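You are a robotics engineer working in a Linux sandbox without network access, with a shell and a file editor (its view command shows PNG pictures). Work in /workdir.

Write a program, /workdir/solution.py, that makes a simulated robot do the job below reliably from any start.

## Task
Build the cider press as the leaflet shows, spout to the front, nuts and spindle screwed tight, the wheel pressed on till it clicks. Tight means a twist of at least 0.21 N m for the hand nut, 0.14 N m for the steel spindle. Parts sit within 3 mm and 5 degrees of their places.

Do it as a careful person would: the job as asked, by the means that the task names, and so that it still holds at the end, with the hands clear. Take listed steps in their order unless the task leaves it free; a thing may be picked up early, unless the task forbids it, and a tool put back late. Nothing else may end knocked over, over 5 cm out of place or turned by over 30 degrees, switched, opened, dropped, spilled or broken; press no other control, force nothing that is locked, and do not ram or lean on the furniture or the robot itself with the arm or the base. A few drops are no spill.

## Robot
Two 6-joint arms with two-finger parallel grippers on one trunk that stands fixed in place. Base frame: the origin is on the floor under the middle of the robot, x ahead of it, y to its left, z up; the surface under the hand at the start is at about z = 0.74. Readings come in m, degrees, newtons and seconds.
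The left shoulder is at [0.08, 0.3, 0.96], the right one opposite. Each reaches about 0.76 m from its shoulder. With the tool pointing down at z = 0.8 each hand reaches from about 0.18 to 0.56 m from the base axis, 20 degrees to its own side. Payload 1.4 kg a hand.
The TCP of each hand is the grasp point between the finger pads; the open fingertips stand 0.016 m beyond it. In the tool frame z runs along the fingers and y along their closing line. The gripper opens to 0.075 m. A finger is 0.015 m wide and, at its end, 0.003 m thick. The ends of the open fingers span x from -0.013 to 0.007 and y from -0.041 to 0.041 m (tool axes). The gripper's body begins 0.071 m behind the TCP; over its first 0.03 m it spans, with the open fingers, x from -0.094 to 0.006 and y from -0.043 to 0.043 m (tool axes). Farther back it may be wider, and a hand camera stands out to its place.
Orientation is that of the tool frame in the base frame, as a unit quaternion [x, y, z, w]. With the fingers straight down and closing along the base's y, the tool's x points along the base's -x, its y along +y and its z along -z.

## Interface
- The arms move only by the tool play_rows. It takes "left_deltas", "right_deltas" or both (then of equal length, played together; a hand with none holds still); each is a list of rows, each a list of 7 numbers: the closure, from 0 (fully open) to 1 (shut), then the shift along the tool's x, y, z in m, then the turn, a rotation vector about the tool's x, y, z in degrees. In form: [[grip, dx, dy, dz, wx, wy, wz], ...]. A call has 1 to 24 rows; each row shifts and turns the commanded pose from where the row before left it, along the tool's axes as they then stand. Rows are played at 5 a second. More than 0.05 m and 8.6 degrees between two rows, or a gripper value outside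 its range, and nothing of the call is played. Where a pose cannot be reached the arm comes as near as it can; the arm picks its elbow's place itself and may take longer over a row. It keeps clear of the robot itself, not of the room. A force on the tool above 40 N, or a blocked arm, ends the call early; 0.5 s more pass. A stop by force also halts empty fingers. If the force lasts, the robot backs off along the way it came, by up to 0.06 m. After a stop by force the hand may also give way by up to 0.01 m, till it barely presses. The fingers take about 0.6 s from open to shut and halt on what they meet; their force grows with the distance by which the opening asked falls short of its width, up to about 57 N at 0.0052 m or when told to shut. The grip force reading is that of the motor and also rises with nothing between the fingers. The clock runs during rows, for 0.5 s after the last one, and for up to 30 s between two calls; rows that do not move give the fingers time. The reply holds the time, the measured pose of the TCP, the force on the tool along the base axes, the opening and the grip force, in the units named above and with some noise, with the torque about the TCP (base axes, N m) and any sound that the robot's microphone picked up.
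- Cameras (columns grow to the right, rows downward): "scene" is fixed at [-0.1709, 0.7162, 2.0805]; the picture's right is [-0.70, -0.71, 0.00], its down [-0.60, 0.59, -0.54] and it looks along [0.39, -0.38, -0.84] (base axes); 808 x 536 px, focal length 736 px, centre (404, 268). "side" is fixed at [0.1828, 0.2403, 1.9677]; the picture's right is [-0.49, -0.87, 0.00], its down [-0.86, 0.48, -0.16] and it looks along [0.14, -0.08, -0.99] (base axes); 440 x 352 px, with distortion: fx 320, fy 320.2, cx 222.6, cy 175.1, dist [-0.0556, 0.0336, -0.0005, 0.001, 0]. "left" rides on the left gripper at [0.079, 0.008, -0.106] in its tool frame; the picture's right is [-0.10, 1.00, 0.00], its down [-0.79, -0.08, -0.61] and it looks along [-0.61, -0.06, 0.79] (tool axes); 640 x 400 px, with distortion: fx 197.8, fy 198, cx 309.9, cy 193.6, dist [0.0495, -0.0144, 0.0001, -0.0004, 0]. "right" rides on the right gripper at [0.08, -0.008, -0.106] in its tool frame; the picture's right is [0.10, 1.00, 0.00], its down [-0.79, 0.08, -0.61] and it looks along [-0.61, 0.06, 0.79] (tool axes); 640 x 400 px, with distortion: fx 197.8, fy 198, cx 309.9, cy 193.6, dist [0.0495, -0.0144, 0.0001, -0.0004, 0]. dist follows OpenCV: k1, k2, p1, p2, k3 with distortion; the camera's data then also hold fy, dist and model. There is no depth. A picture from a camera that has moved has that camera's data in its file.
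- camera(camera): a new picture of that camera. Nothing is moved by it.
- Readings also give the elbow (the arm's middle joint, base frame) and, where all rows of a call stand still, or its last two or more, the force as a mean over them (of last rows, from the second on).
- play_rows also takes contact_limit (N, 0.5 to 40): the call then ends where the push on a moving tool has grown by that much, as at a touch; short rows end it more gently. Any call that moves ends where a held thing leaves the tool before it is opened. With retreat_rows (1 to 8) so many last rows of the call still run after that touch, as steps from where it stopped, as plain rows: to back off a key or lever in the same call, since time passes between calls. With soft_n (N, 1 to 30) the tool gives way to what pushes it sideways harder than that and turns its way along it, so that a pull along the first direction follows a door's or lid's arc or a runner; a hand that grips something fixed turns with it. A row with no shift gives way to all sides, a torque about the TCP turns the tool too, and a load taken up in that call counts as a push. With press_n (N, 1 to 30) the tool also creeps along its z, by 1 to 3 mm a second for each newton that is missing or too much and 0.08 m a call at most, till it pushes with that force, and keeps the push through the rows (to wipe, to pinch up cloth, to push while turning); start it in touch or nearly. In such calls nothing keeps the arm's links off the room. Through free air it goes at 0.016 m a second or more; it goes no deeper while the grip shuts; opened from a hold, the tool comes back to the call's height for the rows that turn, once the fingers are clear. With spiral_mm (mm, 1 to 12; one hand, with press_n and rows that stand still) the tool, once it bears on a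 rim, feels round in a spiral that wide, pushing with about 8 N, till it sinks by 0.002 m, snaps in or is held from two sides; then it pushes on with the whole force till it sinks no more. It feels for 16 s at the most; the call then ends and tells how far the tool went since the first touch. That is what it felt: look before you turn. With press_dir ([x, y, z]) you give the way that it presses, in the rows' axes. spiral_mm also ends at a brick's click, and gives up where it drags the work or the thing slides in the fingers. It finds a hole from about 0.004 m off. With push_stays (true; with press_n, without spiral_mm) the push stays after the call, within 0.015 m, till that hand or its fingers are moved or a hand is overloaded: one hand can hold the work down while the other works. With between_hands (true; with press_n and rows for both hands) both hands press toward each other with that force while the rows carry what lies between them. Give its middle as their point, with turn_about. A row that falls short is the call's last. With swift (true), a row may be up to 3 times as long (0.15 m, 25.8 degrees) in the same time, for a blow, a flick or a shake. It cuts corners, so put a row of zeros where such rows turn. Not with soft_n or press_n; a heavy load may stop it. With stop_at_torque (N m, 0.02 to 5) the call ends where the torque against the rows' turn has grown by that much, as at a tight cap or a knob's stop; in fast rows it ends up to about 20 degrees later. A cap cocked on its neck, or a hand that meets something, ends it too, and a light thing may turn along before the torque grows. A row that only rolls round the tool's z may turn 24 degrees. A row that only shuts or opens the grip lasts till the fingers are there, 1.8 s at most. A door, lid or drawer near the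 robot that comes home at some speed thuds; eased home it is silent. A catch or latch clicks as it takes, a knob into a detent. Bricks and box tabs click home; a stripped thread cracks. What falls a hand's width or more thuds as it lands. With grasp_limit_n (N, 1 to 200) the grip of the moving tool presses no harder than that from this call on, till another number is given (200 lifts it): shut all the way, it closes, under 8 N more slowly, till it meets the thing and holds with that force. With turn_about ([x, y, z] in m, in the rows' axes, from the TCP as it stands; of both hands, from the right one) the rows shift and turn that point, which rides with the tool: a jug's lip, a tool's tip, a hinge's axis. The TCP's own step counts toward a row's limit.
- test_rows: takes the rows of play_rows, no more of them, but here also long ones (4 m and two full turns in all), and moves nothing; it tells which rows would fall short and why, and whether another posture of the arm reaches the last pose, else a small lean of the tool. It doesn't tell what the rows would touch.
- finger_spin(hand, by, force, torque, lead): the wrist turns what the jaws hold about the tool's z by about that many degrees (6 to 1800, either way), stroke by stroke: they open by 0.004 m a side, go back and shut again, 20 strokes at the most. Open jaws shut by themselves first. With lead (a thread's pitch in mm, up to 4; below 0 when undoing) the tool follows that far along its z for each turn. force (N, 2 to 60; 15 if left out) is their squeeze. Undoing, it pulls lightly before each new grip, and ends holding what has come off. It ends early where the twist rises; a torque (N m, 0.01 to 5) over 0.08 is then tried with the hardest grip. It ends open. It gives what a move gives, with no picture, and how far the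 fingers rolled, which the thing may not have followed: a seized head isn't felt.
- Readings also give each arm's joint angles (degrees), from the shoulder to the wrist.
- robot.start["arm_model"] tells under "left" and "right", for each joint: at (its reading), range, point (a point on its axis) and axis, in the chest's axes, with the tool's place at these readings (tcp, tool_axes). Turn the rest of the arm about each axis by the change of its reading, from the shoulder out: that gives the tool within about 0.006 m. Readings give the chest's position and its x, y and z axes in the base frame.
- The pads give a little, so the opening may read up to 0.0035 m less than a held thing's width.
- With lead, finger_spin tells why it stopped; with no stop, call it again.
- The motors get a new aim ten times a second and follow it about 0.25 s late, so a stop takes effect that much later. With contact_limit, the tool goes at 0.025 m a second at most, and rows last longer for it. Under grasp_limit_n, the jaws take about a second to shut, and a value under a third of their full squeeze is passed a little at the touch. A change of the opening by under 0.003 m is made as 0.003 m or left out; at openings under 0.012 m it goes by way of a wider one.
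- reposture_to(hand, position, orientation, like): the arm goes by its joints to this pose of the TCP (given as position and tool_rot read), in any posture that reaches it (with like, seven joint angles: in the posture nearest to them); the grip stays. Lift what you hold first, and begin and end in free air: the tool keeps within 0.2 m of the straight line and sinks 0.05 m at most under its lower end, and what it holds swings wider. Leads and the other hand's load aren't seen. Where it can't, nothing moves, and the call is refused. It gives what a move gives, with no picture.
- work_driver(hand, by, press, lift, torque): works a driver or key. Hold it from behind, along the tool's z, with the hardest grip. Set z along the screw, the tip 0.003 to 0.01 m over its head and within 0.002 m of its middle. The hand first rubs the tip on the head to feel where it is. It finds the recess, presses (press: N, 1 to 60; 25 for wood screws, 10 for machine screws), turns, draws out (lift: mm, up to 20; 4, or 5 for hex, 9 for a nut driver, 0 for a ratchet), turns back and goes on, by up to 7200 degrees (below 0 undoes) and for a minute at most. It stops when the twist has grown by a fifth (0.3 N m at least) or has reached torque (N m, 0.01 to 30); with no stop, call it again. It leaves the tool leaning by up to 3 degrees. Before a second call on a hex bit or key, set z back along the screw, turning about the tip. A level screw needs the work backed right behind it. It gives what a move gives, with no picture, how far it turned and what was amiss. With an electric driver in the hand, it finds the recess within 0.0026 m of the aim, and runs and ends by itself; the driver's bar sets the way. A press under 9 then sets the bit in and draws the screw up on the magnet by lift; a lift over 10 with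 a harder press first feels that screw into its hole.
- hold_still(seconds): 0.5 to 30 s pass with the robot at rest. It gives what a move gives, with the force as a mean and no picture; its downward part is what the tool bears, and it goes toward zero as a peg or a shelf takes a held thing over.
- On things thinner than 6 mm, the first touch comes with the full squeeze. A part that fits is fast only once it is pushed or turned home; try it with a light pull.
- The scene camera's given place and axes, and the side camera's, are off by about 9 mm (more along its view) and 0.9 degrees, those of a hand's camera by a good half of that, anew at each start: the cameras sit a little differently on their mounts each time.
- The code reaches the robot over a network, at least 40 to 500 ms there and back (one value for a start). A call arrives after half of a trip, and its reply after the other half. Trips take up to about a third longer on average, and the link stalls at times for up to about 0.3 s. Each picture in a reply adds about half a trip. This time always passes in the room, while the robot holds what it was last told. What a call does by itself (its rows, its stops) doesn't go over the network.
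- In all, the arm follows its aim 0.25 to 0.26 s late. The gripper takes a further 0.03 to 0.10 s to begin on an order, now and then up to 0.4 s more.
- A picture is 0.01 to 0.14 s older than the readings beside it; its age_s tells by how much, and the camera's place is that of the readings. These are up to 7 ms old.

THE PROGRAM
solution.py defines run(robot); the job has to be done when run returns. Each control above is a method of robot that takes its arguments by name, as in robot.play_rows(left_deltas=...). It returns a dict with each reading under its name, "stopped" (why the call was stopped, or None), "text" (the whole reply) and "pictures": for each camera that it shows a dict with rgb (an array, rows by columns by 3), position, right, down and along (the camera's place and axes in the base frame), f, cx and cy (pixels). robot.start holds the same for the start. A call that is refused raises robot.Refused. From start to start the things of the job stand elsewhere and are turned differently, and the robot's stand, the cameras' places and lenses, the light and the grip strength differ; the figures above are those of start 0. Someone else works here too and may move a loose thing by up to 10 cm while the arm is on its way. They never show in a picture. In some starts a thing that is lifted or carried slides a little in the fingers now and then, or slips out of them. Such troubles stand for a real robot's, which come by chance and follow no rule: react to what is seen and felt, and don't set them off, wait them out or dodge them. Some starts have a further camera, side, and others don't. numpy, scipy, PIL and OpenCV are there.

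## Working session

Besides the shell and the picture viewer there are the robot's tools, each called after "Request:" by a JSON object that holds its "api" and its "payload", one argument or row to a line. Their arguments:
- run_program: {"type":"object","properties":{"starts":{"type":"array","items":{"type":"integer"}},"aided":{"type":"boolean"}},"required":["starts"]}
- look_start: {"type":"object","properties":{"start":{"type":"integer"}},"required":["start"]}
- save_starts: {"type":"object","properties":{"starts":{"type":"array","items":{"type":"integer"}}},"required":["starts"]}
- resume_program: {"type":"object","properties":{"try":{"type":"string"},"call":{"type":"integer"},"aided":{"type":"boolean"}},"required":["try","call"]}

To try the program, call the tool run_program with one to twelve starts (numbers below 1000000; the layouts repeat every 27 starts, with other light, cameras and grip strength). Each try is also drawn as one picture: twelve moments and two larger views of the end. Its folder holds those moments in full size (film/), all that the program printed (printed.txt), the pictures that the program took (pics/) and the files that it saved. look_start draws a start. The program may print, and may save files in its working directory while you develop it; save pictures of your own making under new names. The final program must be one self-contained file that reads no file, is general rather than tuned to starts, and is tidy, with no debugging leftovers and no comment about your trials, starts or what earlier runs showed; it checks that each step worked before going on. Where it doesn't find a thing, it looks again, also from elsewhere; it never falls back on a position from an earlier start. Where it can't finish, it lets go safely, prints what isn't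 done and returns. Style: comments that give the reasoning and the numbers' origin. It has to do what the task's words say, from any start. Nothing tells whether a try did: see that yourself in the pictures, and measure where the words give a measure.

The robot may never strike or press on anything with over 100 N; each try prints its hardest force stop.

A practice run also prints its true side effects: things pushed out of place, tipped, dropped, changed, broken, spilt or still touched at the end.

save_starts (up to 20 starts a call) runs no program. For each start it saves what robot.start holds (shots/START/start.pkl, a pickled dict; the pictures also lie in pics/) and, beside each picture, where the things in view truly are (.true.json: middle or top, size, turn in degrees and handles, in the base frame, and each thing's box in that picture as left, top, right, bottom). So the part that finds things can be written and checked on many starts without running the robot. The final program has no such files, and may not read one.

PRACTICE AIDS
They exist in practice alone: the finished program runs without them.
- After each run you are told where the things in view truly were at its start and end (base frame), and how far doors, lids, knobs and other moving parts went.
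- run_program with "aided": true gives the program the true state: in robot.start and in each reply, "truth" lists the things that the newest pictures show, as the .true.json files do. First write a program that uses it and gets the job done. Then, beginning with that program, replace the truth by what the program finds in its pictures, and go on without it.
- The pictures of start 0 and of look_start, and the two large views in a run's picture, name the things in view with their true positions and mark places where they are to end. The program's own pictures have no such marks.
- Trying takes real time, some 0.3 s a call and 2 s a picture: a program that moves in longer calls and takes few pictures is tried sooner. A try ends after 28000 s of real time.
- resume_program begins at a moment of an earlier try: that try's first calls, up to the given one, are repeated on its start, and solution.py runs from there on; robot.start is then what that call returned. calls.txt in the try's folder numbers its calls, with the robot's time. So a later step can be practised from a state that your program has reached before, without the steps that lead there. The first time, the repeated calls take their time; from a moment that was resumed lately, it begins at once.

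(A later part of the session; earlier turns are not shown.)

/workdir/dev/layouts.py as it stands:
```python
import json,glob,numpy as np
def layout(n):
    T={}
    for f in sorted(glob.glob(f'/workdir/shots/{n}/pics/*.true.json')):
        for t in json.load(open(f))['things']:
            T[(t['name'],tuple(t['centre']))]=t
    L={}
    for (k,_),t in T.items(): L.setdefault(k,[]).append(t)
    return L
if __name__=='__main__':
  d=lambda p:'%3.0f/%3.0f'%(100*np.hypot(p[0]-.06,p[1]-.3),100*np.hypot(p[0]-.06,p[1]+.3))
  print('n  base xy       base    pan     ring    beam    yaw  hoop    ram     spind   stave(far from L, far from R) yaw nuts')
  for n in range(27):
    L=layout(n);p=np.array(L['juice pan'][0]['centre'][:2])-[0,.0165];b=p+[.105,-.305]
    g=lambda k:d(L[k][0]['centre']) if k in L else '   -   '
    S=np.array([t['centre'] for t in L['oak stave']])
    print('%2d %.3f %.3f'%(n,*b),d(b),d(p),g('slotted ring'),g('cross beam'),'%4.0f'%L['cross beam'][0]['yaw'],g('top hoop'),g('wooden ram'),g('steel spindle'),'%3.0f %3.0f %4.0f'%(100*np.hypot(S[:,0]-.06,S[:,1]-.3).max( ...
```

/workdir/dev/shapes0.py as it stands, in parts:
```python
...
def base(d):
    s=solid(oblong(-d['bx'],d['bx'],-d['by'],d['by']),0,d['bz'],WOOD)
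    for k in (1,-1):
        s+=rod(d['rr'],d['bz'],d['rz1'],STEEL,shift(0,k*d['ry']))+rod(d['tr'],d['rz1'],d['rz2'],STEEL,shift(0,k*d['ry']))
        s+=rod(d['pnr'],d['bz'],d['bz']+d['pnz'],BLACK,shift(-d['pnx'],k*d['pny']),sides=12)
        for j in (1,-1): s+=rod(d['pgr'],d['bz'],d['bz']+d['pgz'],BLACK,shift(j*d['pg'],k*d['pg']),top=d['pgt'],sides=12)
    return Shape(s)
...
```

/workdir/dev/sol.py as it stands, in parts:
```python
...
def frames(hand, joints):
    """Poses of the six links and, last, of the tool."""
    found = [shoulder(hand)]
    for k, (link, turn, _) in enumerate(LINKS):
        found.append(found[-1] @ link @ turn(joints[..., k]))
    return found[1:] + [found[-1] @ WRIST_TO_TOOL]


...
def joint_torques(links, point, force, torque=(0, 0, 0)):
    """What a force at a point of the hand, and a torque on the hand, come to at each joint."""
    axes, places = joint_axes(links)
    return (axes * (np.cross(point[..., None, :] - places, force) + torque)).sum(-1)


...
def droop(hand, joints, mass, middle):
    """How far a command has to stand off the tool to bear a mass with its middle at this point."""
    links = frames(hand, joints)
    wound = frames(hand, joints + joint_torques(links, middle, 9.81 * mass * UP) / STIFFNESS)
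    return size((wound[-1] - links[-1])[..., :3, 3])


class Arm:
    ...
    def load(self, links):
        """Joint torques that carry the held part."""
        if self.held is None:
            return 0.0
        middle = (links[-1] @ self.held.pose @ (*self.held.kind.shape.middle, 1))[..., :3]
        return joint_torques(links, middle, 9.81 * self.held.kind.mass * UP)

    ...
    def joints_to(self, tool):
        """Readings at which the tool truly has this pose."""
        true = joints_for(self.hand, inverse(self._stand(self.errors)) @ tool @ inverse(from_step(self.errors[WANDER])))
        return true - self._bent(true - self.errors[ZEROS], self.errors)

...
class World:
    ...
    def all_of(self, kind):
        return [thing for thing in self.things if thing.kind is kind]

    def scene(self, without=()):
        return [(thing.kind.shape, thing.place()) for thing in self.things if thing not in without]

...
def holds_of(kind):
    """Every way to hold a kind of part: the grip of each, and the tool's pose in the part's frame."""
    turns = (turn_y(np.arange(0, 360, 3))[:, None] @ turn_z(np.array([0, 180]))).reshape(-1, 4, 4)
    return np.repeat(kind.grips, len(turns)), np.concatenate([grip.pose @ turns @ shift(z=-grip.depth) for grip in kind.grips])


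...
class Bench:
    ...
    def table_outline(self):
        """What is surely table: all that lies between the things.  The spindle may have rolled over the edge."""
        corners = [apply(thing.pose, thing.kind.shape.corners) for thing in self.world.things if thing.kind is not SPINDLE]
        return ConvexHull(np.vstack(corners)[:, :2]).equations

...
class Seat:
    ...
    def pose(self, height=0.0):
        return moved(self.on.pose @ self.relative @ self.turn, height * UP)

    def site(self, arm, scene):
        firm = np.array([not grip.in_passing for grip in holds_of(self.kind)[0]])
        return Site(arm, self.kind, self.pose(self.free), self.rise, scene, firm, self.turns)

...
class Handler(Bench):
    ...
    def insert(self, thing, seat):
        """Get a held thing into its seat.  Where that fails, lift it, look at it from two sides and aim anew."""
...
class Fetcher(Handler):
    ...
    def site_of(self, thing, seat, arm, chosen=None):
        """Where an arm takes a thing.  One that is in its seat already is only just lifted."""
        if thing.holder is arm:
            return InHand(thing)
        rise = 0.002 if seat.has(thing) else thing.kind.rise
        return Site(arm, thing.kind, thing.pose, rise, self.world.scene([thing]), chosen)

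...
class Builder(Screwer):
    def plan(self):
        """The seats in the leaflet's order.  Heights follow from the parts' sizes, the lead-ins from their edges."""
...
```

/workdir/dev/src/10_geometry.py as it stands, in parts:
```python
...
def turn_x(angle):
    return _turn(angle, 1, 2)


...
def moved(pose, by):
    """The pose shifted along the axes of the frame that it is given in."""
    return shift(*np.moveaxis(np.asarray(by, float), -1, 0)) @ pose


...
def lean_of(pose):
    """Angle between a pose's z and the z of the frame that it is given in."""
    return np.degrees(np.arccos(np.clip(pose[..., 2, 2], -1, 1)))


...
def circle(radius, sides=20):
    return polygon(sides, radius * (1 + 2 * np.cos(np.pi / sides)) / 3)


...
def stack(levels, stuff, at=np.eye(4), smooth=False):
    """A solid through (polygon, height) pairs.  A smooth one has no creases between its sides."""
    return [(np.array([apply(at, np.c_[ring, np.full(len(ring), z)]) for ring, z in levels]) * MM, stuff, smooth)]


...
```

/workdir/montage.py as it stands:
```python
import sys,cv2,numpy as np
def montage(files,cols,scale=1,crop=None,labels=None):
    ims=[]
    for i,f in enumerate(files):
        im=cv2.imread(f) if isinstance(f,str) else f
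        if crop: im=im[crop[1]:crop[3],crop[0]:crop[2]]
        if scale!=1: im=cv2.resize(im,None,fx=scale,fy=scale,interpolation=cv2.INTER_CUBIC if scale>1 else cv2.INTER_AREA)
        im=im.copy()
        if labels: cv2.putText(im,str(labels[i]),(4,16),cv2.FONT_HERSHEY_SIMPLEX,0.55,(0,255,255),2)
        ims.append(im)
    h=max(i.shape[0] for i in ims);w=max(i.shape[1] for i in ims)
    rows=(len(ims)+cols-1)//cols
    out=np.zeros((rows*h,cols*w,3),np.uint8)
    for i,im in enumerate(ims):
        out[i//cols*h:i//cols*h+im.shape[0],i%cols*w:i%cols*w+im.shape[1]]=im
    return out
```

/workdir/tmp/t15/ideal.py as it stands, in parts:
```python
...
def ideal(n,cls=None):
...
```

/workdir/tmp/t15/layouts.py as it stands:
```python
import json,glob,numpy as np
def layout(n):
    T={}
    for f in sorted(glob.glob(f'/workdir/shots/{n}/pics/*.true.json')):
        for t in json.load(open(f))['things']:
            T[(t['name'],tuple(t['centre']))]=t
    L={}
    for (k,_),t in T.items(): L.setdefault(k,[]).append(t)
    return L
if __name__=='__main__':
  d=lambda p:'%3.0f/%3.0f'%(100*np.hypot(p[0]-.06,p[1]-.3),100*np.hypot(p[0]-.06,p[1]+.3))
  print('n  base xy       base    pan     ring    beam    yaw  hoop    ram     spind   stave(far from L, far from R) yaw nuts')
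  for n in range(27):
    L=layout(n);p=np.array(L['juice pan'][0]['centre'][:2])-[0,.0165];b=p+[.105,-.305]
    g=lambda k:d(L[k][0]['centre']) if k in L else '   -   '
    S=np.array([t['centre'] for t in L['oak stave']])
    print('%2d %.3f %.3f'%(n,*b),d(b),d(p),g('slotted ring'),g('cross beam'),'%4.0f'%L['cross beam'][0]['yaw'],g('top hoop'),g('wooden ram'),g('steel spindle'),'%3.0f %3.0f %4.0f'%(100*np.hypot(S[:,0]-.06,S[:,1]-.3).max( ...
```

```bash
cd /workdir/dev; cat t47.py; cat t15.py; cat full.py; cat devrun.py; cat ed.py; cat /workdir/solution.py | head -40
```

```text
from devrun import *
import json
def cam(f):
    d=json.load(open(f[:-4]+'.json'));return pose_of(Rotation.from_matrix(np.array([d['right'],d['down'],d['along']]).T),d['position'])
for run in sorted(glob.glob('/workdir/runs/04[03]_*')):
    C=[l.split() for l in open(run+'/calls.txt')];t=np.array([float(c[1]) for c in C]);d=np.diff(np.r_[0,t])
    fs=sorted((f for f in glob.glob(run+'/pics/*.png') if not os.path.basename(f).startswith('000')),key=lambda f:int(os.path.basename(f).split('_')[0]))
    cs=[k for k,c in enumerate(C) if c[-1]=='camera'];seen=0
    for j,k in enumerate(cs):
        if k<len(C)-(330 if '284' in run else 90) or k+2>=len(C): continue
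        nxt=cs[j+1] if j+1<len(cs) else len(C)
        if C[k+1][-1]=='play_rows' and 5.1<d[k+1]<6.5 and C[k+2][-1]=='play_rows' and (d[k+2]>2.5):
            hand='left' if 'left' in fs[j] else 'right';s=1 if hand=='left' else -1
            c=cam(fs[j]);m=shift(0.0795,0.008*s,-0.106);m[:3,:3]=Rotation.from_matrix(np.array([[-.1*s,1,0],[-.79,-.08*s,-.61],[-.61,-.06*s,.79]]).T).as_matrix()
            tool=c@inverse(m)
            if tool[2,3]<0.94: continue
            q=joints_for(hand,tool);L=frames(hand,q);w=joint_torques(L,(L[-1]@(0,0,PAD,1))[:3],-UP)/STIFFNESS
            seen+=1
            if seen<3: print(run[-12:],k+1,hand[0],d[k+1:min(nxt,k+7)].round(1),'q',q.round(),'wind/N',w.round(2),'off26 %.0f'%(size((frames(hand,q+26*w)[-1]-L[-1])[:3,3])*1e3))
from ideal import *
import sol
class Sim(Builder):
    """moves are taken for granted"""
    def look(s,arm): pass
    def look_at_held(s,*a): pass
    def park(s,arm): arm.joints=PARKED[arm.hand]*1.
    def insert(s,th,seat): a=th.holder;a.joints=a.joints_to(seat.pose(seat.free)@inverse(th.pose));LOG.append('tilt%.0f'%lean_of(a.tool()@turn_x(180)))
    def centre(s,*a): pass
    def true_up(s,k): pass
    def press_home(s,th):
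        a=th.holder;c=a.aim(a.joints,0,36);LOG.append('wound%s'%c.round().astype(int))
    def screw(s,th,thread,whim):
        arm,hold,length=s.best_stroke(th,(inverse(s.base.pose)@th.pose)[2,3]-thread.home,0);LOG.append('screw%s%d/%.0f'%(arm.hand[0],length,lean_of(hold@turn_x(180))));s.reach_for(th,arm,th.kind.grips[0],hold)
        th.pose=moved(th.pose,(TABLE_Z+thread.home-th.pose[2,3])*UP);s.back_off(arm)
    def shut_on(s,th,arm,force=200): arm.opening=0;arm.width=arm.grip.width
    def report(s,tag,*a):
        if tag!='left': LOG.append(tag.replace('direct ','d').replace(' ',':'))
def follow(a,stops,pace=1,free=True,opening=None,**k):
    a.joints=np.array(stops[-1])
    if opening is not None and a.held is None: a.opening=a.width=opening
    if pace<.5 and opening is not None and pace not in(.7,): LOG.append('slow')
def fingers(a,o,**k): a.opening=o;a.width=o
Arm.follow=follow;Arm.settle=lambda *a,**k:False;Arm.set_fingers=fingers;Arm.push=Arm.pin=lambda *a,**k:None;Thing.confirmed=lambda s:True;World.tie=lambda *a:None
_take=Handler.take
def take(s,thing,site,hold): _take(s,thing,site,hold);LOG.append('%s%d'%(site.arm.hand[0].upper(),hold//240))
Handler.take=take
LOG=[]
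KEY=dict(pan='p',ring='r',stave='s',hoop='h',ram='a',beam='b',nut='n',spindle='x',wheel='w')
def run_layout(n,do,prep=None):
    b=ideal(n,Sim);w=b.world;b.table=b.table_outline();b.seats=b.plan();print('\n',n,b.base.pose[:2,3],end='')
    if prep: prep(b)
    for k in range(17):
        seat=b.seats[k]
        LOG.clear();t=time.time()
        if KEY[seat.kind.name] in do:
            try: b.fit(seat)
            except Trouble as e: LOG.append('!!'+str(e))
            print('  ',' '.join(LOG),'%.0fs'%(time.time()-t),end=';',flush=True)
        if not seat.done:
            th=seat.thing or [x for x in w.all_of(seat.kind) if not x.seated][0];seat.thing=th;seat.turn=np.eye(4);w.put(th,seat.pose(),SEATED);th.seated=True
            if seat.thread: th.pose=moved(th.pose,(TABLE_Z+seat.thread.home-th.pose[2,3])*UP)
            for a in b.arms: b.park(a)
if __name__=='__main__':
    for n in map(int,sys.argv[2:]): run_layout(n,sys.argv[1])
    import resource;print('\nrss',resource.getrusage(0).ru_maxrss//1024)
"""Dev harness round the whole job: snapshots after every seat, truth beside the estimates."""
from devrun import *
NAMES={'pan':'juice pan','ring':'slotted ring','stave':'oak stave','hoop':'top hoop','ram':'wooden ram','beam':'cross beam','nut':'hand nut','spindle':'steel spindle'}
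def near_truth(b,thing):
    rb=b.arms[0].robot;T=[t for t in (rb.last or {}).get('truth',[]) if t['name']==NAMES.get(thing.kind.name)]
    if not T: return None
    t=min(T,key=lambda t:size(np.array(t['centre'])-thing.middle()));return np.round(np.array(t['centre'])*1e3).astype(int).tolist(),t.get('yaw')
_fit=Builder.fit
def fit(b,seat):
    rb=b.arms[0].robot;k=b.seats.index(seat);print('-- fit',k,seat.kind.name,'call',rb.n,'t',rb.t,flush=True)
    _fit(b,seat)
    print('++ done',k,seat.kind.name,'fails',seat.failures,'at',mm(to_step(inverse(b.base.pose)@seat.thing.pose)),'truth',near_truth(b,seat.thing));snap(b,'s%02d'%k)
Builder.fit=fit
_recover=Builder.recover
def recover(b):
    snap(b,'t%04d'%b.arms[0].robot.n);_recover(b)
Builder.recover=recover
_take=Handler.take
def take(b,thing,site,hold):
    grips,holds=holds_of(thing.kind);print('    take',thing.kind.name,site.arm.hand,'grip',hold//240,'tilt %.0f'%lean_of(thing.place()@holds[hold]@turn_x(180)),'at',thing.middle().round(3),near_truth(b,thing));_take(b,thing,site,hold)
Handler.take=take
EARLY=(PAN,RING,STAVE,HOOP,RAM);LIMIT=[5200,2700];T0=time.time();sol.PATIENCE=5
_next=Builder.next_seat
def next_seat(b):
    seat=_next(b)
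    if seat and sys._getframe(1).f_code.co_name=='build':
        if time.time()-T0>LIMIT[0]: raise RuntimeError('dev time limit')
        if time.time()-T0>LIMIT[1] and seat.kind in EARLY and not any(a.held for a in b.arms) and sys._getframe(1).f_locals.get('troubled'): raise RuntimeError('dev skip')
    return seat
Builder.next_seat=next_seat
def go_on(b,rb,f=None):
    t=time.time()
    try:
        if f: f(b)
        if not b.seats:
            b.survey();b.seats=b.plan()
            print('survey',' '.join('%s%s'%(x.kind.name,'?'*bool(x.lost))+str((x.middle()[:2]*1e3).round().astype(int)) for x in b.world.things if x.kind is not STAVE));snap(b,'survey')
        try: b.build();print('BUILT')
        except Exception:
            if _next(b).kind not in EARLY: raise
            traceback.print_exc(file=sys.stdout);print('SKIP to the beam from',b.seats.index(_next(b)),[(k,s.failures) for k,s in enumerate(b.seats) if s.failures])
            b.leave();b.seats=[s for s in b.seats if s.done or s.kind not in EARLY]
            for x in b.world.things:
                if x.kind in EARLY: x.lost=False;x.misses=-999
            Builder.look_for_strays=lambda b:[b.find(x) for x in b.world.things if x.lost and x.holder is None and x.kind not in EARLY]
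            b.build();print('LATE BUILT')
    except Exception: traceback.print_exc(file=sys.stdout)
    try: b.leave()
    except Exception: traceback.print_exc(file=sys.stdout)
    print('RESULT done',sum(s.done for s in getattr(b,'seats',[])),'failures',[(k,s.kind.name,s.failures) for k,s in enumerate(getattr(b,'seats',[])) if s.failures],'time %.0f wait %.0f robot %.0f calls %d'%(time.time()-t,rb.wait,rb.t,rb.n))
def logged(do):
    """all prints go to log.txt; only troubles and the result are printed"""
    import resource
    with open('log.txt','w',buffering=1) as f,contextlib.redirect_stdout(f): do()
    L=open('log.txt').read().splitlines();out=[]
    for l in L:
        if l.startswith(('While','!!','RESULT','BUILT','Given','LATE','SKIP')) or 'Error' in l:
            l=l.replace('While fitting the ','').replace('stopped None','').replace('play_rows ','')[:110]
            if not out or out[-1]!=l: out.append(l)
    print(' | '.join(out[:5]+['...']+out[-3:] if len(out)>9 else out),'rss',resource.getrusage(0).ru_maxrss//1024)
def whole(robot):
    rb=Proxy(robot);logged(lambda:go_on(Builder(rb),rb))
def resume(robot,run,name,f=None):
    rb=Proxy(robot);b=restore(rb,run,name);b.world.rng=b.rng;logged(lambda:go_on(b,rb,f))
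"""Development harness: counts calls, saves states for offline replay and for resume_program."""
import sys,time,pickle,copyreg,os,glob,traceback
sys.path.insert(0,'/workdir');sys.path.insert(0,'/workdir/dev')
import numpy as np,cv2
np.set_printoptions(precision=2,suppress=True,linewidth=200)
import sol
from sol import *
Thing.on=None
def wrap(angle,period=360.0): return (angle+period/2)%period-period/2
KINDS={k.name:k for k in vars(sol).values() if isinstance(k,Kind)}
def kind_named(n): return KINDS[n]
copyreg.pickle(Kind,lambda k:(kind_named,(k.name,)))
_si=Shape.__init__
Shape.__init__=lambda s,solids:_si(s,[(c if c.ndim==3 else c.reshape(2,-1,3),a,b) for c,a,b in solids])
copyreg.pickle(Shape,lambda s:(Shape,(s.solids,)))
class Proxy:
    def __init__(s,robot): s.robot=robot;s.n=0;s.start=robot.start;s.Refused=robot.Refused;s.truth={};s.t=0;s.wait=0;s.last=None
    def __getattr__(s,name):
        if name.startswith('__'): raise AttributeError(name)
        def call(**kw):
            t=time.time();s.n+=1;r=getattr(s.robot,name)(**kw);s.wait+=time.time()-t;s.t=r.get('t',s.t)
            if name=='camera': s.last=r
            if r.get('heard') or r.get('stopped'): print('!! call',s.n,name,'heard',r.get('heard'),'stopped',r.get('stopped'))
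            return r
        return call
    def __reduce__(s): return (int,(s.n,))
def save(obj,name):
    with open(name,'wb') as f: pickle.dump(obj,f)
def strip(arm_list):
    for a in arm_list: a.reply={k:v for k,v in a.reply.items() if k!='pictures'}
VERBOSE=[1]
_absorb=World.absorb
def absorb(self,shot,*a,**k):
    rb=shot.arm.robot
    if isinstance(rb,Proxy):
        if not hasattr(shot,'n'): shot.n=rb.n;shot.truth=(rb.last or {}).get('truth')
        strip(self.arms);os.makedirs('st',exist_ok=True);rgb=shot.picture.rgb;shot.picture.rgb=None
        if not os.path.exists('st/%04d.pkl'%shot.n): save((self,shot),'st/%04d.pkl'%shot.n)
        shot.picture.rgb=rgb
    t=time.process_time();cam=shot.arm.camera(shot.joints);r=_absorb(self,shot,*a,**k)
    if VERBOSE[0]:
        d=to_step(inverse(cam)@shot.picture.pose)
        print('  #%s %s cam %.1fmm %.2f° (%.1fs)'%(getattr(shot,'n','?'),shot.arm.hand[0],size(d[:3])*1e3,size(d[3:]),time.process_time()-t),' '.join('%s%s%d/%d'%(x.kind.name[:3],'*' if x.holder else '',x.match*100,x.points) for x in self.things if x.points>7 and (VERBOSE[0]>1 or x.holder or not x.confirmed() or x.kind is BASE)))
    return r
World.absorb=absorb
_shot=Shot.__init__
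def shot_init(self,arm,other):
    _shot(self,arm,other)
    if isinstance(arm.robot,Proxy): self.n=arm.robot.n;self.truth=(arm.robot.last or {}).get('truth')
Shot.__init__=shot_init
def rundir(run): return sorted(glob.glob(f'/workdir/runs/{run}')or glob.glob(f'/workdir/runs/{run}*'))[-1] if not run.startswith('/') else run
def picfile(run,n):
    run=rundir(run)
    fs=sorted((f for f in glob.glob(f'{run}/pics/*.png') if not os.path.basename(f).startswith('000')),key=lambda f:int(os.path.basename(f).split('_')[0]))
    cs=[int(l.split()[0]) for l in open(f'{run}/calls.txt') if l.split()[-1]=='camera']
    st=[int(os.path.basename(f)[:4]) for f in sorted(glob.glob(f'{run}/st/*.pkl'))]
    if n not in cs or st[-1]!=cs[-1]: cs=st
    return fs[cs.index(n)-len(cs)]
def load(run,n):
    """(world, shot) as they were before picture n was absorbed"""
    run=rundir(run)
    w,s=pickle.load(open(f'{run}/st/%04d.pkl'%n,'rb'))
    w.rng=getattr(w,'rng',np.random.default_rng(0));upgrade(w)
    s.picture.rgb=cv2.imread(picfile(run,n))[...,::-1].copy();s.picture.gains=np.ones(3,np.float32)
    return w,s
def draw(w,shot,scale=2,crop=None,extra=(),gamma=.8):
    pic=shot.picture;scene=w.scene()+list(extra);n=len(scene);scene+=shot.aim()
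    rgb=pic.rgb*pic.gains;im=np.clip((rgb[...,::-1]/np.percentile(rgb,90))**gamma*220,0,255).astype(np.uint8);im=cv2.resize(im,None,fx=scale,fy=scale,interpolation=cv2.INTER_CUBIC)
    for k in range(n+1):
        e=Edges(pic,scene,k)
        for (u,v),su in zip((e.pixels+.5)*scale-.5,e.sure):
            cv2.circle(im,(int(round(u*8)),int(round(v*8))),5,(0,255,0) if su else (255,255,0),-1,cv2.LINE_AA,3)
    if crop is not None: im=im[int(crop[1]*scale):int(crop[3]*scale),int(crop[0]*scale):int(crop[2]*scale)]
    return im
def show(run,ns,scale=1.5,crop=(60,0,580,260),cols=2,fit=True,out='/workdir/tmp/a.png'):
    from montage import montage
    ims=[]
    for n in ns:
        w,s=load(run,n)
        if fit: w.absorb(s)
        ims.append(draw(w,s,scale,crop))
    cv2.imwrite(out,montage(ims,cols,labels=ns))
import json
def offline_shot(f,arm,other=None):
    d=json.load(open(f[:-4]+'.json'));d['rgb']=cv2.imread(f)[...,::-1]
    s=Shot.__new__(Shot);s.arm=arm;s.picture=Picture(d);s.joints=joints_for(arm.hand,s.picture.pose@inverse(arm.mount));s.width=75;s.other=[] if other is None else other.outline()
    return s
# ---- snapshots for resume_program, and traces
GRIPS={id(g):(k.name,i) for k in KINDS.values() for i,g in enumerate(k.grips)}
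def grip_named(k,i): return KINDS[k].grips[min(i,len(KINDS[k].grips)-1)]
copyreg.pickle(Grip,lambda g:(grip_named,GRIPS[id(g)]))
def snap(b,name):
    rb=b.arms[0].robot;strip(b.arms);os.makedirs('snap',exist_ok=True);save(b,'snap/%s.pkl'%name);print('== snap',name,'call',rb.n,'t',rb.t)
def restore(rb,run,name):
    b=pickle.load(open(rundir(run)+'/snap/%s.pkl'%name,'rb'));rb.n=b.arms[0].robot
    for a in b.arms: a.robot=rb
    upgrade(b.world)
    return b
def upgrade(w):
    for a in w.arms:
        if a.drag.shape[1]==4: a.drag,a.drag_cov=USUAL_DRAG.copy(),DRAG_SPREAD[:,:,None]**2*np.eye(6)
    if len(w.arms[0].errors)==30:
        for a in w.arms:
            a.errors=np.r_[a.errors,np.zeros(6)];w.slots[a]=np.r_[w.slots[a],w.play_slots[a]]
            m=joints_for(a.hand,a.read);a.joints=m-PLAY*np.tanh((a.command-m)/.12)
def mm(step): return '[%s | %s]'%(' '.join('%.1f'%v for v in step[:3]*1e3),' '.join('%.1f'%v for v in step[3:]))
def force(arm):
    r=arm.reply;return np.array(r.get(arm.hand+'_mean force',r[arm.hand+'_force']))
def rel(thing,seat): return to_step(inverse(shift(*seat.pose()[:3,3]))@thing.place()@inverse(moved(seat.pose(),-seat.pose()[:3,3])))
def tell(tag,thing,seat,arm=None):
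    arm=arm or thing.holder;print('   ',tag,arm.robot.n,mm(rel(thing,seat)) if seat else '','F',force(arm).round(1),'w%.1f'%(arm.width*1e3),'m%d/%d'%(thing.match*100,thing.points) if thing else '',arm.reply.get('heard',''),arm.reply.get('stopped') or '',flush=True)
def truth(b,name):
    rb=b.arms[0].robot;return [(np.round(np.array(t['centre'])*1e3).astype(int).tolist(),t.get('yaw')) for t in (rb.last or {}).get('truth',[]) if name in t['name']] or [None]
FOLLOW=[]
_follow=Arm.follow
def follow(self,stops,*a,**k):
    if not isinstance(self.robot,Proxy): return _follow(self,stops,*a,**k)
    j0=self.joints.copy();m0=joints_for(self.hand,self.read);g=np.array(stops[-1]);lead={w:self.aim(g,w)-g+w*k.get('urge',0) for w in (1,-1)};last=g-(np.array(stops[-2]) if len(stops)>1 else j0)
    try: return _follow(self,stops,*a,**k)
    finally:
        FOLLOW.append(dict(n=self.robot.n,hand=self.hand,j0=j0,m0=m0,goal=np.array(stops[-1]),j1=self.joints.copy(),m1=joints_for(self.hand,self.read),lead=lead,a=a,k=k,stops=len(stops),last=last,held=self.held and self.held.kind.name,F=force(self)))
        if len(FOLLOW)%10==0: save(FOLLOW,'follow.pkl')
Arm.follow=follow
Bench.report=lambda b,tag,th,seat,arm=None:tell(tag,th,seat,arm)
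def sub(f,a,b,n=1):
    s=open('/workdir/dev/src/'+f).read();assert s.count(a)>=1,(f,a);assert n==0 or s.count(a)==1,('many',f,a);open('/workdir/dev/src/'+f,'w').write(s.replace(a,b))
def between(f,a,z,b):
    """replace from a up to (not including) z"""
    s=open('/workdir/dev/src/'+f).read();i=s.index(a);j=len(s) if z is None else s.index(z,i+1);open('/workdir/dev/src/'+f,'w').write(s[:i]+b+s[j:])
import sys; sys.path.insert(0,'/workdir/dev')
from full import *
def test(b):
    b.survey();b.seats=b.plan();snap(b,'survey');sp=b.world.all_of(SPINDLE)[0]
    def show(): print('SP',sp.middle().round(4),'tilt',lean_of(sp.pose),sp.lost,near_truth(b,sp),[b.site_of(sp,b.seats[15],a).cost.min() for a in b.arms])
    show();b.find(sp);show();snap(b,'found')
    raise SystemError
def run(robot):
    rb=Proxy(robot);logged(lambda:go_on(Builder(rb),rb,test))
```

```bash
cd /workdir; ls shots | tr '\n' ' '; ls shots/16 shots/16/pics; python - <<'E'
import json,glob
for s in range(27):
    f=glob.glob(f'shots/{s}/pics/*scene.true.json')
    t=json.load(open(f[0]))
    if s==0: print(json.dumps(t)[:1500])
E
```

```text
0 1 10 11 12 13 14 15 16 17 18 19 2 20 21 22 23 24 25 26 27 3 38 4 42 5 52 6 7 8 9 shots/16:
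pics
start.pkl

shots/16/pics:
000_left.json
000_left.png
000_left.true.json
000_right.json
000_right.png
000_right.true.json
000_scene.json
000_scene.png
000_scene.true.json
000_side.json
000_side.png
000_side.true.json
{"time_s": 0.0, "things": [{"name": "juice pan", "centre": [0.39, 0.422, 0.752], "size": [0.19, 0.223, 0.024], "yaw": -180.0, "tilt": 0, "foot_top_z": [0.74, 0.764], "box": [257, 323, 360, 417]}, {"name": "slotted ring", "centre": [0.616, 0.355, 0.75], "size": [0.141, 0.141, 0.02], "yaw": 120.0, "tilt": 0, "foot_top_z": [0.74, 0.76], "box": [222, 252, 295, 317]}, {"name": "oak stave", "centre": [0.299, -0.105, 0.798], "size": [0.04, 0.01, 0.1], "yaw": -90.0, "tilt": 0, "foot_top_z": [0.748, 0.848], "box": [507, 214, 528, 248]}, {"name": "oak stave", "centre": [0.299, -0.159, 0.798], "size": [0.04, 0.01, 0.1], "yaw": -90.0, "tilt": 0, "foot_top_z": [0.748, 0.848], "box": [524, 199, 544, 233]}, {"name": "oak stave", "centre": [0.299, -0.213, 0.798], "size": [0.04, 0.01, 0.1], "yaw": -90.0, "tilt": 0, "foot_top_z": [0.748, 0.848], "box": [540, 185, 560, 219]}, {"name": "oak stave", "centre": [0.299, -0.267, 0.798], "size": [0.04, 0.01, 0.1], "yaw": -90.0, "tilt": 0, "foot_top_z": [0.748, 0.848], "box": [555, 172, 575, 206]}, {"name": "oak stave", "centre": [0.349, -0.105, 0.798], "size": [0.04, 0.01, 0.1], "yaw": -90.0, "tilt": 0, "foot_top_z": [0.748, 0.848], "box": [490, 200, 509, 234]}, {"name": "oak stave", "centre": [0.349, -0.159, 0.798], "size": [0.04, 0.01, 0.1], "yaw": -90.0, "tilt": 0, "foot_top_z": [0.748, 0.848], "box": [507, 186, 526, 220]}, {"name": "oak stave", "centre": [0.349, -0.213, 0.798], "size": [0.04, 0.01, 0.1], "yaw": -90.0, "tilt": 0, "foot_top_z": [0.7
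```

```bash
cd /workdir/dev; cat ideal.py; cat montage.py; python - <<'E'
import cv2,numpy as np,json,glob,sys
sys.path.insert(0,'/workdir/dev')
from montage import montage
ims=[]
L=[0,3,8,10,11,14,16,22,24,26,25,15]
for s in L:
    d=json.load(open(f'/workdir/shots/{s}/pics/000_scene.json'));im=cv2.imread(f'/workdir/shots/{s}/pics/000_scene.png')
    X,Y=np.meshgrid(np.arange(1.05,0.15,-0.003),np.arange(0.9,-0.8,-0.003),indexing='ij')
    P=np.stack([X,Y,0*X+0.74],-1)-d['position']
    z=P@d['along'];u=d['f']*(P@d['right'])/z+d['cx'];v=d['f']*(P@d['down'])/z+d['cy']
    o=cv2.remap(im,u.astype(np.float32),v.astype(np.float32),1)
    for sy in (0.3,-0.3): cv2.circle(o,(int((0.9-sy)/.003),int((1.05-.08)/.003)),int(.70/.003),(0,0,255),1)
    ims.append(o)
cv2.imwrite('/workdir/tmp/a.png',montage(ims,3,labels=L))
E
```

```text
"""Ideal worlds from the truth of the 27 layouts, for planner tests."""
from devrun import *
from layouts import layout
class Dummy:
    def __init__(s,n): s.start=pickle.load(open(f'/workdir/shots/{n}/start.pkl','rb'))
def ideal(n,cls=None):
    L=layout(n);b=(cls or Bench)(Dummy(n));w=b.world
    p=np.array(L['juice pan'][0]['centre'][:2])-[0,.0165];B=p+[.105,-.305]
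    b.base.pose=shift(*B,TABLE_Z);b.add(PAN,shift(*p,TABLE_Z)@turn_z(-90))
    at=lambda t,dy=0:shift(*t['centre'][:2],TABLE_Z)@turn_z(t['yaw']+dy)
    S=L['oak stave'];c=np.mean([t['centre'][:2] for t in S],0);b.add(FULL_RACK,shift(*c,TABLE_Z)@turn_z(S[0]['yaw']))
    for k,nm in((BEAM,'cross beam'),(HOOP,'top hoop'),(RING,'slotted ring'),(RAM,'wooden ram'),(NUT,'hand nut')):
        for t in L.get(nm,[]): b.add(k,at(t))
    for t in L.get('steel spindle',[]):
        q=turn_z(t['yaw'])@SPINDLE.rests[0];b.add(SPINDLE,moved(q,np.r_[t['centre'][:2],TABLE_Z]-apply(q,SPINDLE.shape.middle)*[1,1,0]))
    b.add(WHEEL,shift(B[0]-.06,B[1]+.514,TABLE_Z))
    for a in b.arms: a.floor=TABLE_Z;a.joints=np.array([52*SIDE[a.hand],-8,85,55,0,0.])
    return bcat: montage.py: No such file or directory
```

View /workdir/tmp/a.png

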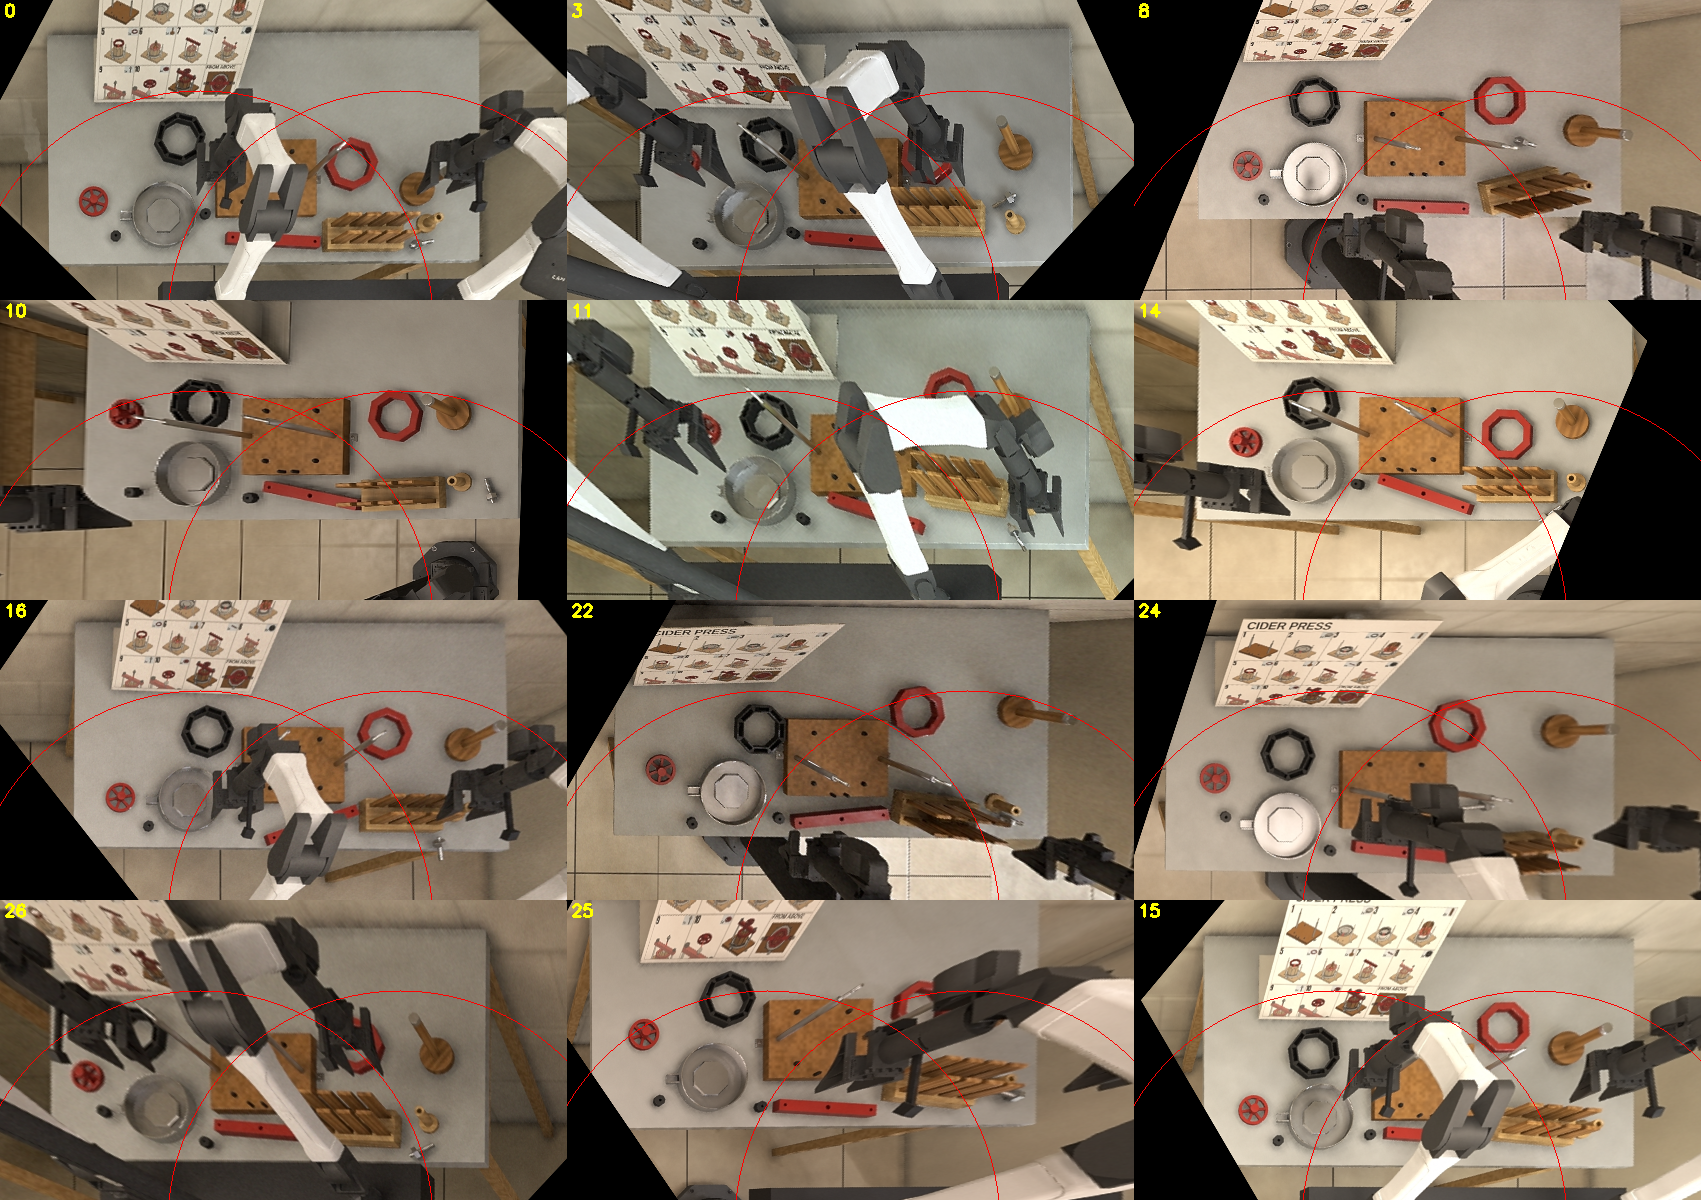

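```bash
cd /workdir/dev; cat > t48.py <<'E'
from ideal import *
for n in (0,8,10,14,22,24,12,13,3,26,11):
    b=ideal(n,Builder);w=b.world;b.table=b.table_outline();b.seats=b.plan()
    for seat in b.seats[:16]:
        th=[x for x in w.all_of(seat.kind) if not x.seated][0];seat.thing=th;w.put(th,seat.pose(),SEATED);th.seated=True
        if seat.thread: th.pose=moved(th.pose,(TABLE_Z+seat.thread.home-th.pose[2,3])*UP)
    seat=b.seats[16];wh=w.all_of(WHEEL)[0];grips,holds=holds_of(WHEEL);print(n,b.base.pose[:2,3])
    for a in b.arms:
        s=seat.site(a,w.scene([wh]));ok=np.flatnonzero(np.isfinite(s.cost))
        if not len(ok): continue
        tools=s.pose@seat.turns[s.turn[ok]]@holds[ok];q=a.joints_to(tools);L=frames(a.hand,q)
        wind=joint_torques(L,(L[-1]@(0,0,PAD,1))[...,:3],-UP)/STIFFNESS;off=droop(a.hand,q,-31/9.81,s.pose[:3,3]);tilt=lean_of(tools@turn_x(180))
        take=b.site_of(wh,seat,a).cost[ok]
        def show(k): return 'cost %.1f take %.1f tilt %.0f wind %s off31 %.0f'%(s.cost[ok][k],take[k],tilt[k],np.abs(wind[k]).round(2)[1:5],off[k]*1e3)
        print('  ',a.hand[0],'best:',show(s.cost[ok].argmin()),'| least:',show(off.argmin()),'| direct:',show((s.cost[ok]+take).argmin()))
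E
python t48.py; python t47.py | head -50
```

```text
040_start189 1670 l [5.3 4.7 1.2] q [-25.  21.  81.  41.  -5.  -9.] wind/N [0.   0.33 0.26 0.66 0.03 0.01] off26 152
040_start189 1674 l [5.6 5.4 5.4 1.6 2.1] q [-25.  22.  81.  41.  -4. -10.] wind/N [0.   0.33 0.26 0.63 0.03 0.01] off26 148
040_start191 1707 l [5.5 5.1 5.2 1.4 1.9] q [-21.  32.  69.  30.  -3.  -6.] wind/N [0.   0.39 0.29 0.91 0.02 0.01] off26 210
040_start192 1847 l [5.8 5.4 5.4 1.6 2.4] q [-29.  23.  81.  35.   1.  -4.] wind/N [ 0.    0.35  0.27  0.74 -0.03  0.02] off26 169
040_start194 1747 l [5.5 5.2 5.2 1.3 2.2] q [-28.  43.  55.  31.   3.   3.] wind/N [ 0.    0.43  0.3   0.93 -0.03 -0.  ] off26 227
040_start195 1675 l [5.5 5.2 5.2 1.4 2.3] q [-18.  33.  70.  29.   9.   5.] wind/N [ 0.    0.39  0.29  0.88 -0.09  0.01] off26 207
040_start197 1931 l [5.5 5.1 5.  4.9 5.  1. ] q [-21.  51.  41.  37.   9.   3.] wind/N [ 0.    0.44  0.29  0.94 -0.09  0.01] off26 233
040_start197 1994 l [5.5 5.2 5.2 1.4 2.6] q [-20.  52.  41.  37.  10.   4.] wind/N [ 0.    0.44  0.29  0.92 -0.1   0.02] off26 230
040_start198 1735 l [5.8 5.5 5.4 1.6 2.3] q [-22.  27.  78.  33.  -0.  -6.] wind/N [ 0.    0.36  0.28  0.76 -0.02  0.02] off26 180
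040_start200 1548 l [5.6 5.4 5.3 1.6 2.3] q [-33.  30.  74.  22.  -1.   2.] wind/N [ 0.    0.4   0.3   0.99  0.02 -0.01] off26 226
040_start202 1681 l [6.2 5.6 5.6 1.8 2.4] q [-13.  26.  81.  24.  -9.  -8.] wind/N [0.   0.38 0.29 0.9  0.08 0.  ] off26 204
040_start204 1202 l [5.7 5.4 1.2] q [-29.  26.  73.  43.   4.   1.] wind/N [ 0.    0.35  0.26  0.67 -0.06  0.01] off26 159
040_start204 1231 l [6.  5.5 5.5 1.7 2.3] q [-29.  26.  75.  42.   4.   1.] wind/N [ 0.    0.35  0.26  0.66 -0.05  0.01] off26 158
040_start209 1796 l [5.6 5.1 5.2 1.4 2.2] q [-27.  32.  72.  33.  -5.  -7.] wind/N [0.   0.38 0.28 0.78 0.04 0.  ] off26 188
040_start214 1664 l [6.1 5.6 1.8 2.6] q [-9. 27. 82. 22.  4.  2.] wind/N [ 0.    0.38  0.29  0.89 -0.04  0.  ] off26 206
043_start271 1730 l [5.4 4.7 1.1] q [-18.  18.  83.  42.   3.  -2.] wind/N [ 0.    0.32  0.26  0.63 -0.05  0.02] off26 144
043_start271 1734 l [5.6 5.4 5.3 1.6 2.1] q [-18.  19.  83.  43.   3.  -2.] wind/N [ 0.    0.32  0.26  0.6  -0.05  0.02] off26 140
043_start274 1663 l [5.6 5.4 5.3 5.3 1.5 2.3] q [-26.  36.  65.  27.  -1.  -2.] wind/N [0.   0.41 0.3  0.97 0.   0.01] off26 225
043_start277 1610 l [5.2 4.7 1.2] q [-17.  24.  78.  37.   1.   1.] wind/N [ 0.    0.35  0.28  0.76 -0.01  0.  ] off26 172
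043_start277 1614 l [5.5 5.4 5.3 1.5 2.1] q [-17.  24.  78.  36.   1.   1.] wind/N [ 0.    0.35  0.27  0.74 -0.   -0.  ] off26 171
043_start280 1869 r [5.8 5.5 3.6 1.1 1.8 1.9] q [26. 43. 75. -9.  1.  2.] wind/N [ 0.    0.46  0.33  1.26 -0.   -0.01] off26 307
043_start284 1744 r [5.5 5.3 3.  0.9 1.7 1.6] q [ 29.  43.  85. -34.  -6.   0.] wind/N [ 0.    0.47  0.34  1.4   0.01 -0.  ] off26 337
043_start284 1766 r [5.6 5.3 3.  0.9 1.6 1.7] q [ 29.  43.  85. -36.  -6.   0.] wind/N [ 0.    0.47  0.34  1.4   0.   -0.  ] off26 339
043_start287 1640 l [5.6 5.4 5.3 1.6 2.2] q [-27.  17.  90.  31.  -9.  -8.] wind/N [ 0.    0.33  0.27  0.75  0.09 -0.  ] off26 168
043_start289 1563 l [6.1 5.5 5.5 1.8 2.3] q [-29.  24.  77.  39.   3.   0.] wind/N [ 0.    0.35  0.27  0.71 -0.03  0.01] off26 164
043_start291 1641 l [5.2 4.9 5.  4.9 1. ] q [-21.  32.  71.  26.  -2.  -1.] wind/N [ 0.    0.4   0.3   0.95  0.02 -0.  ] off26 218
043_start291 1647 l [5.5 5.1 5.2 1.3 2.2] q [-21.  26.  85.  12.  -3.  -1.] wind/N [ 0.    0.39  0.31  1.05  0.02 -0.  ] off26 237
043_start293 1697 l [5.8 5.5 5.4 1.6 2.5] q [-31.  45.  49.  37.  -7. -12.] wind/N [0.   0.43 0.29 0.9  0.05 0.02] off26 220Traceback (most recent call last):
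  File "/workdir/dev/t48.py", line 3, in <module>
    b=ideal(n,Builder);w=b.world;b.table=b.table_outline();b.seats=b.plan()
  File "/workdir/dev/ideal.py", line 7, in ideal
    L=layout(n);b=(cls or Bench)(Dummy(n));w=b.world
                  ~~~~~~~~~~~~~~^^^^^^^^^^
  File "/workdir/dev/sol.py", line 1710, in __init__
    self.mishaps = (Trouble, robot.Refused, ValueError)
                             ^^^^^^^^^^^^^
AttributeError: 'Dummy' object has no attribute 'Refused'
```

```bash
cd /workdir/dev; sed -i 's/^class Dummy:/class Dummy:\n    Refused=KeyError/' ideal.py; python t48.py
```

```text
0 [0.49 0.1 ]
   l best: cost 0.4 take 0.3 tilt 36 wind [0.33 0.26 0.64 0.03] off31 175 | least: cost 1.8 take 0.2 tilt 21 wind [0.33 0.21 0.29 0.01] off31 122 | direct: cost 0.4 take 0.2 tilt 33 wind [0.33 0.25 0.57 0.03] off31 163
   r best: cost 0.6 take inf tilt 54 wind [0.41 0.31 1.01 0.02] off31 273 | least: cost 2.8 take inf tilt 42 wind [0.41 0.27 0.78 0.02] off31 225 | direct: cost 4.0 take inf tilt 90 wind [0.41 0.32 1.42 0.  ] off31 360
8 [0.65 0.05]
   l best: cost 0.8 take inf tilt 63 wind [0.44 0.32 1.15 0.05] off31 318 | least: cost 3.3 take 1.6 tilt 51 wind [0.44 0.3  0.95 0.06] off31 272 | direct: cost 3.3 take 1.6 tilt 51 wind [0.44 0.3  0.95 0.06] off31 272
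   r best: cost 1.0 take inf tilt 72 wind [0.47 0.34 1.28 0.01] off31 366 | least: cost 6.5 take inf tilt 60 wind [0.47 0.32 1.12 0.01] off31 324 | direct: cost 4.0 take inf tilt 90 wind [0.47 0.34 1.43 0.  ] off31 405
10 [ 0.64 -0.  ]
   l best: cost 0.9 take inf tilt 66 wind [0.46 0.33 1.21 0.02] off31 337 | least: cost 8.0 take inf tilt 54 wind [0.46 0.3  1.02 0.02] off31 291 | direct: cost 4.0 take inf tilt 90 wind [0.46 0.33 1.42 0.  ] off31 391
   r best: cost 0.9 take inf tilt 66 wind [0.45 0.33 1.21 0.02] off31 336 | least: cost 3.7 take inf tilt 54 wind [0.45 0.31 1.01 0.02] off31 290 | direct: cost 4.0 take inf tilt 90 wind [0.45 0.33 1.42 0.  ] off31 389
14 [0.65 0.05]
   l best: cost 0.8 take inf tilt 63 wind [0.44 0.32 1.15 0.05] off31 318 | least: cost 3.3 take 1.6 tilt 51 wind [0.44 0.3  0.95 0.06] off31 272 | direct: cost 3.3 take 1.6 tilt 51 wind [0.44 0.3  0.95 0.06] off31 272
   r best: cost 1.0 take inf tilt 72 wind [0.47 0.34 1.28 0.01] off31 366 | least: cost 6.5 take inf tilt 60 wind [0.47 0.32 1.12 0.01] off31 324 | direct: cost 4.0 take inf tilt 90 wind [0.47 0.34 1.43 0.  ] off31 405
22 [0.59 0.1 ]
   l best: cost 0.6 take 1.6 tilt 51 wind [0.4  0.3  0.95 0.04] off31 255 | least: cost 1.8 take 0.4 tilt 39 wind [0.4  0.27 0.71 0.04] off31 207 | direct: cost 0.6 take 0.4 tilt 48 wind [0.4  0.29 0.9  0.04] off31 244
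   r best: cost 1.0 take inf tilt 69 wind [0.46 0.33 1.24 0.04] off31 350 | least: cost 7.9 take inf tilt 57 wind [0.46 0.31 1.06 0.05] off31 306 | direct: cost 4.0 take inf tilt 90 wind [0.46 0.33 1.41 0.  ] off31 394
24 [0.49 0.15]
   l best: cost 0.3 take 0.3 tilt 33 wind [0.32 0.25 0.58 0.02] off31 160 | least: cost 2.1 take 0.4 tilt 18 wind [0.32 0.2  0.21 0.  ] off31 109 | direct: cost 0.3 take 0.3 tilt 33 wind [0.32 0.25 0.58 0.02] off31 160
   r best: cost 0.7 take inf tilt 60 wind [0.43 0.32 1.12 0.01] off31 306 | least: cost 6.0 take inf tilt 48 wind [0.43 0.29 0.9  0.01] off31 258 | direct: cost 4.0 take inf tilt 90 wind [0.43 0.32 1.43 0.  ] off31 377
12 [0.59 0.1 ]
   l best: cost 0.6 take 1.6 tilt 51 wind [0.4  0.3  0.95 0.04] off31 255 | least: cost 1.8 take 0.4 tilt 39 wind [0.4  0.27 0.71 0.04] off31 207 | direct: cost 0.6 take 0.4 tilt 48 wind [0.4  0.29 0.9  0.04] off31 244
   r best: cost 1.0 take inf tilt 69 wind [0.46 0.33 1.24 0.04] off31 350 | least: cost 7.9 take inf tilt 57 wind [0.46 0.31 1.06 0.05] off31 306 | direct: cost 4.0 take inf tilt 90 wind [0.46 0.33 1.41 0.  ] off31 394
13 [0.59 0.2 ]
   l best: cost 0.5 take 0.6 tilt 48 wind [0.38 0.29 0.9  0.04] off31 237 | least: cost 2.5 take inf tilt 33 wind [0.38 0.25 0.58 0.02] off31 177 | direct: cost 0.5 take 0.5 tilt 48 wind [0.38 0.29 0.9  0.04] off31 237
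   r best: cost 1.5 take inf tilt 84 wind [0.51 0.35 1.39 0.  ] off31 421 | least: cost 3.2 take inf tilt 75 wind [0.51 0.35 1.32 0.01] off31 396 | direct: cost 4.2 take inf tilt 90 wind [0.51 0.35 1.43 0.  ] off31 432
3 [0.49 0.05]
   l best: cost 0.4 take 0.3 tilt 39 wind [0.35 0.27 0.71 0.  ] off31 192 | least: cost 3.6 take 0.2 tilt 24 wind [0.35 0.22 0.36 0.  ] off31 136 | direct: cost 0.4 take 0.3 tilt 36 wind [0.35 0.26 0.65 0.  ] off31 180
   r best: cost 0.5 take inf tilt 48 wind [0.39 0.29 0.9  0.05] off31 240 | least: cost 2.4 take inf tilt 36 wind [0.39 0.26 0.64 0.04] off31 192 | direct: cost 4.0 take inf tilt 90 wind [0.38 0.29 1.29 0.01] off31 309
26 [0.49 0.1 ]
   l best: cost 0.4 take 0.3 tilt 36 wind [0.33 0.26 0.64 0.03] off31 175 | least: cost 1.8 take 0.2 tilt 21 wind [0.33 0.21 0.29 0.01] off31 122 | direct: cost 0.4 take 0.2 tilt 33 wind [0.33 0.25 0.57 0.03] off31 163
   r best: cost 0.6 take inf tilt 54 wind [0.41 0.31 1.01 0.02] off31 273 | least: cost 2.8 take inf tilt 42 wind [0.41 0.27 0.78 0.02] off31 225 | direct: cost 4.0 take inf tilt 90 wind [0.41 0.32 1.42 0.  ] off31 360
11 [0.55 0.  ]
   l best: cost 0.6 take 1.6 tilt 51 wind [0.39 0.3  0.96 0.01] off31 256 | least: cost 1.6 take 0.3 tilt 39 wind [0.39 0.27 0.71 0.01] off31 208 | direct: cost 0.6 take 0.4 tilt 48 wind [0.39 0.29 0.9  0.01] off31 244
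   r best: cost 0.6 take inf tilt 51 wind [0.4  0.3  0.96 0.01] off31 256 | least: cost 1.7 take inf tilt 39 wind [0.4  0.27 0.71 0.01] off31 208 | direct: cost 4.0 take inf tilt 90 wind [0.39 0.31 1.37 0.  ] off31 336
```

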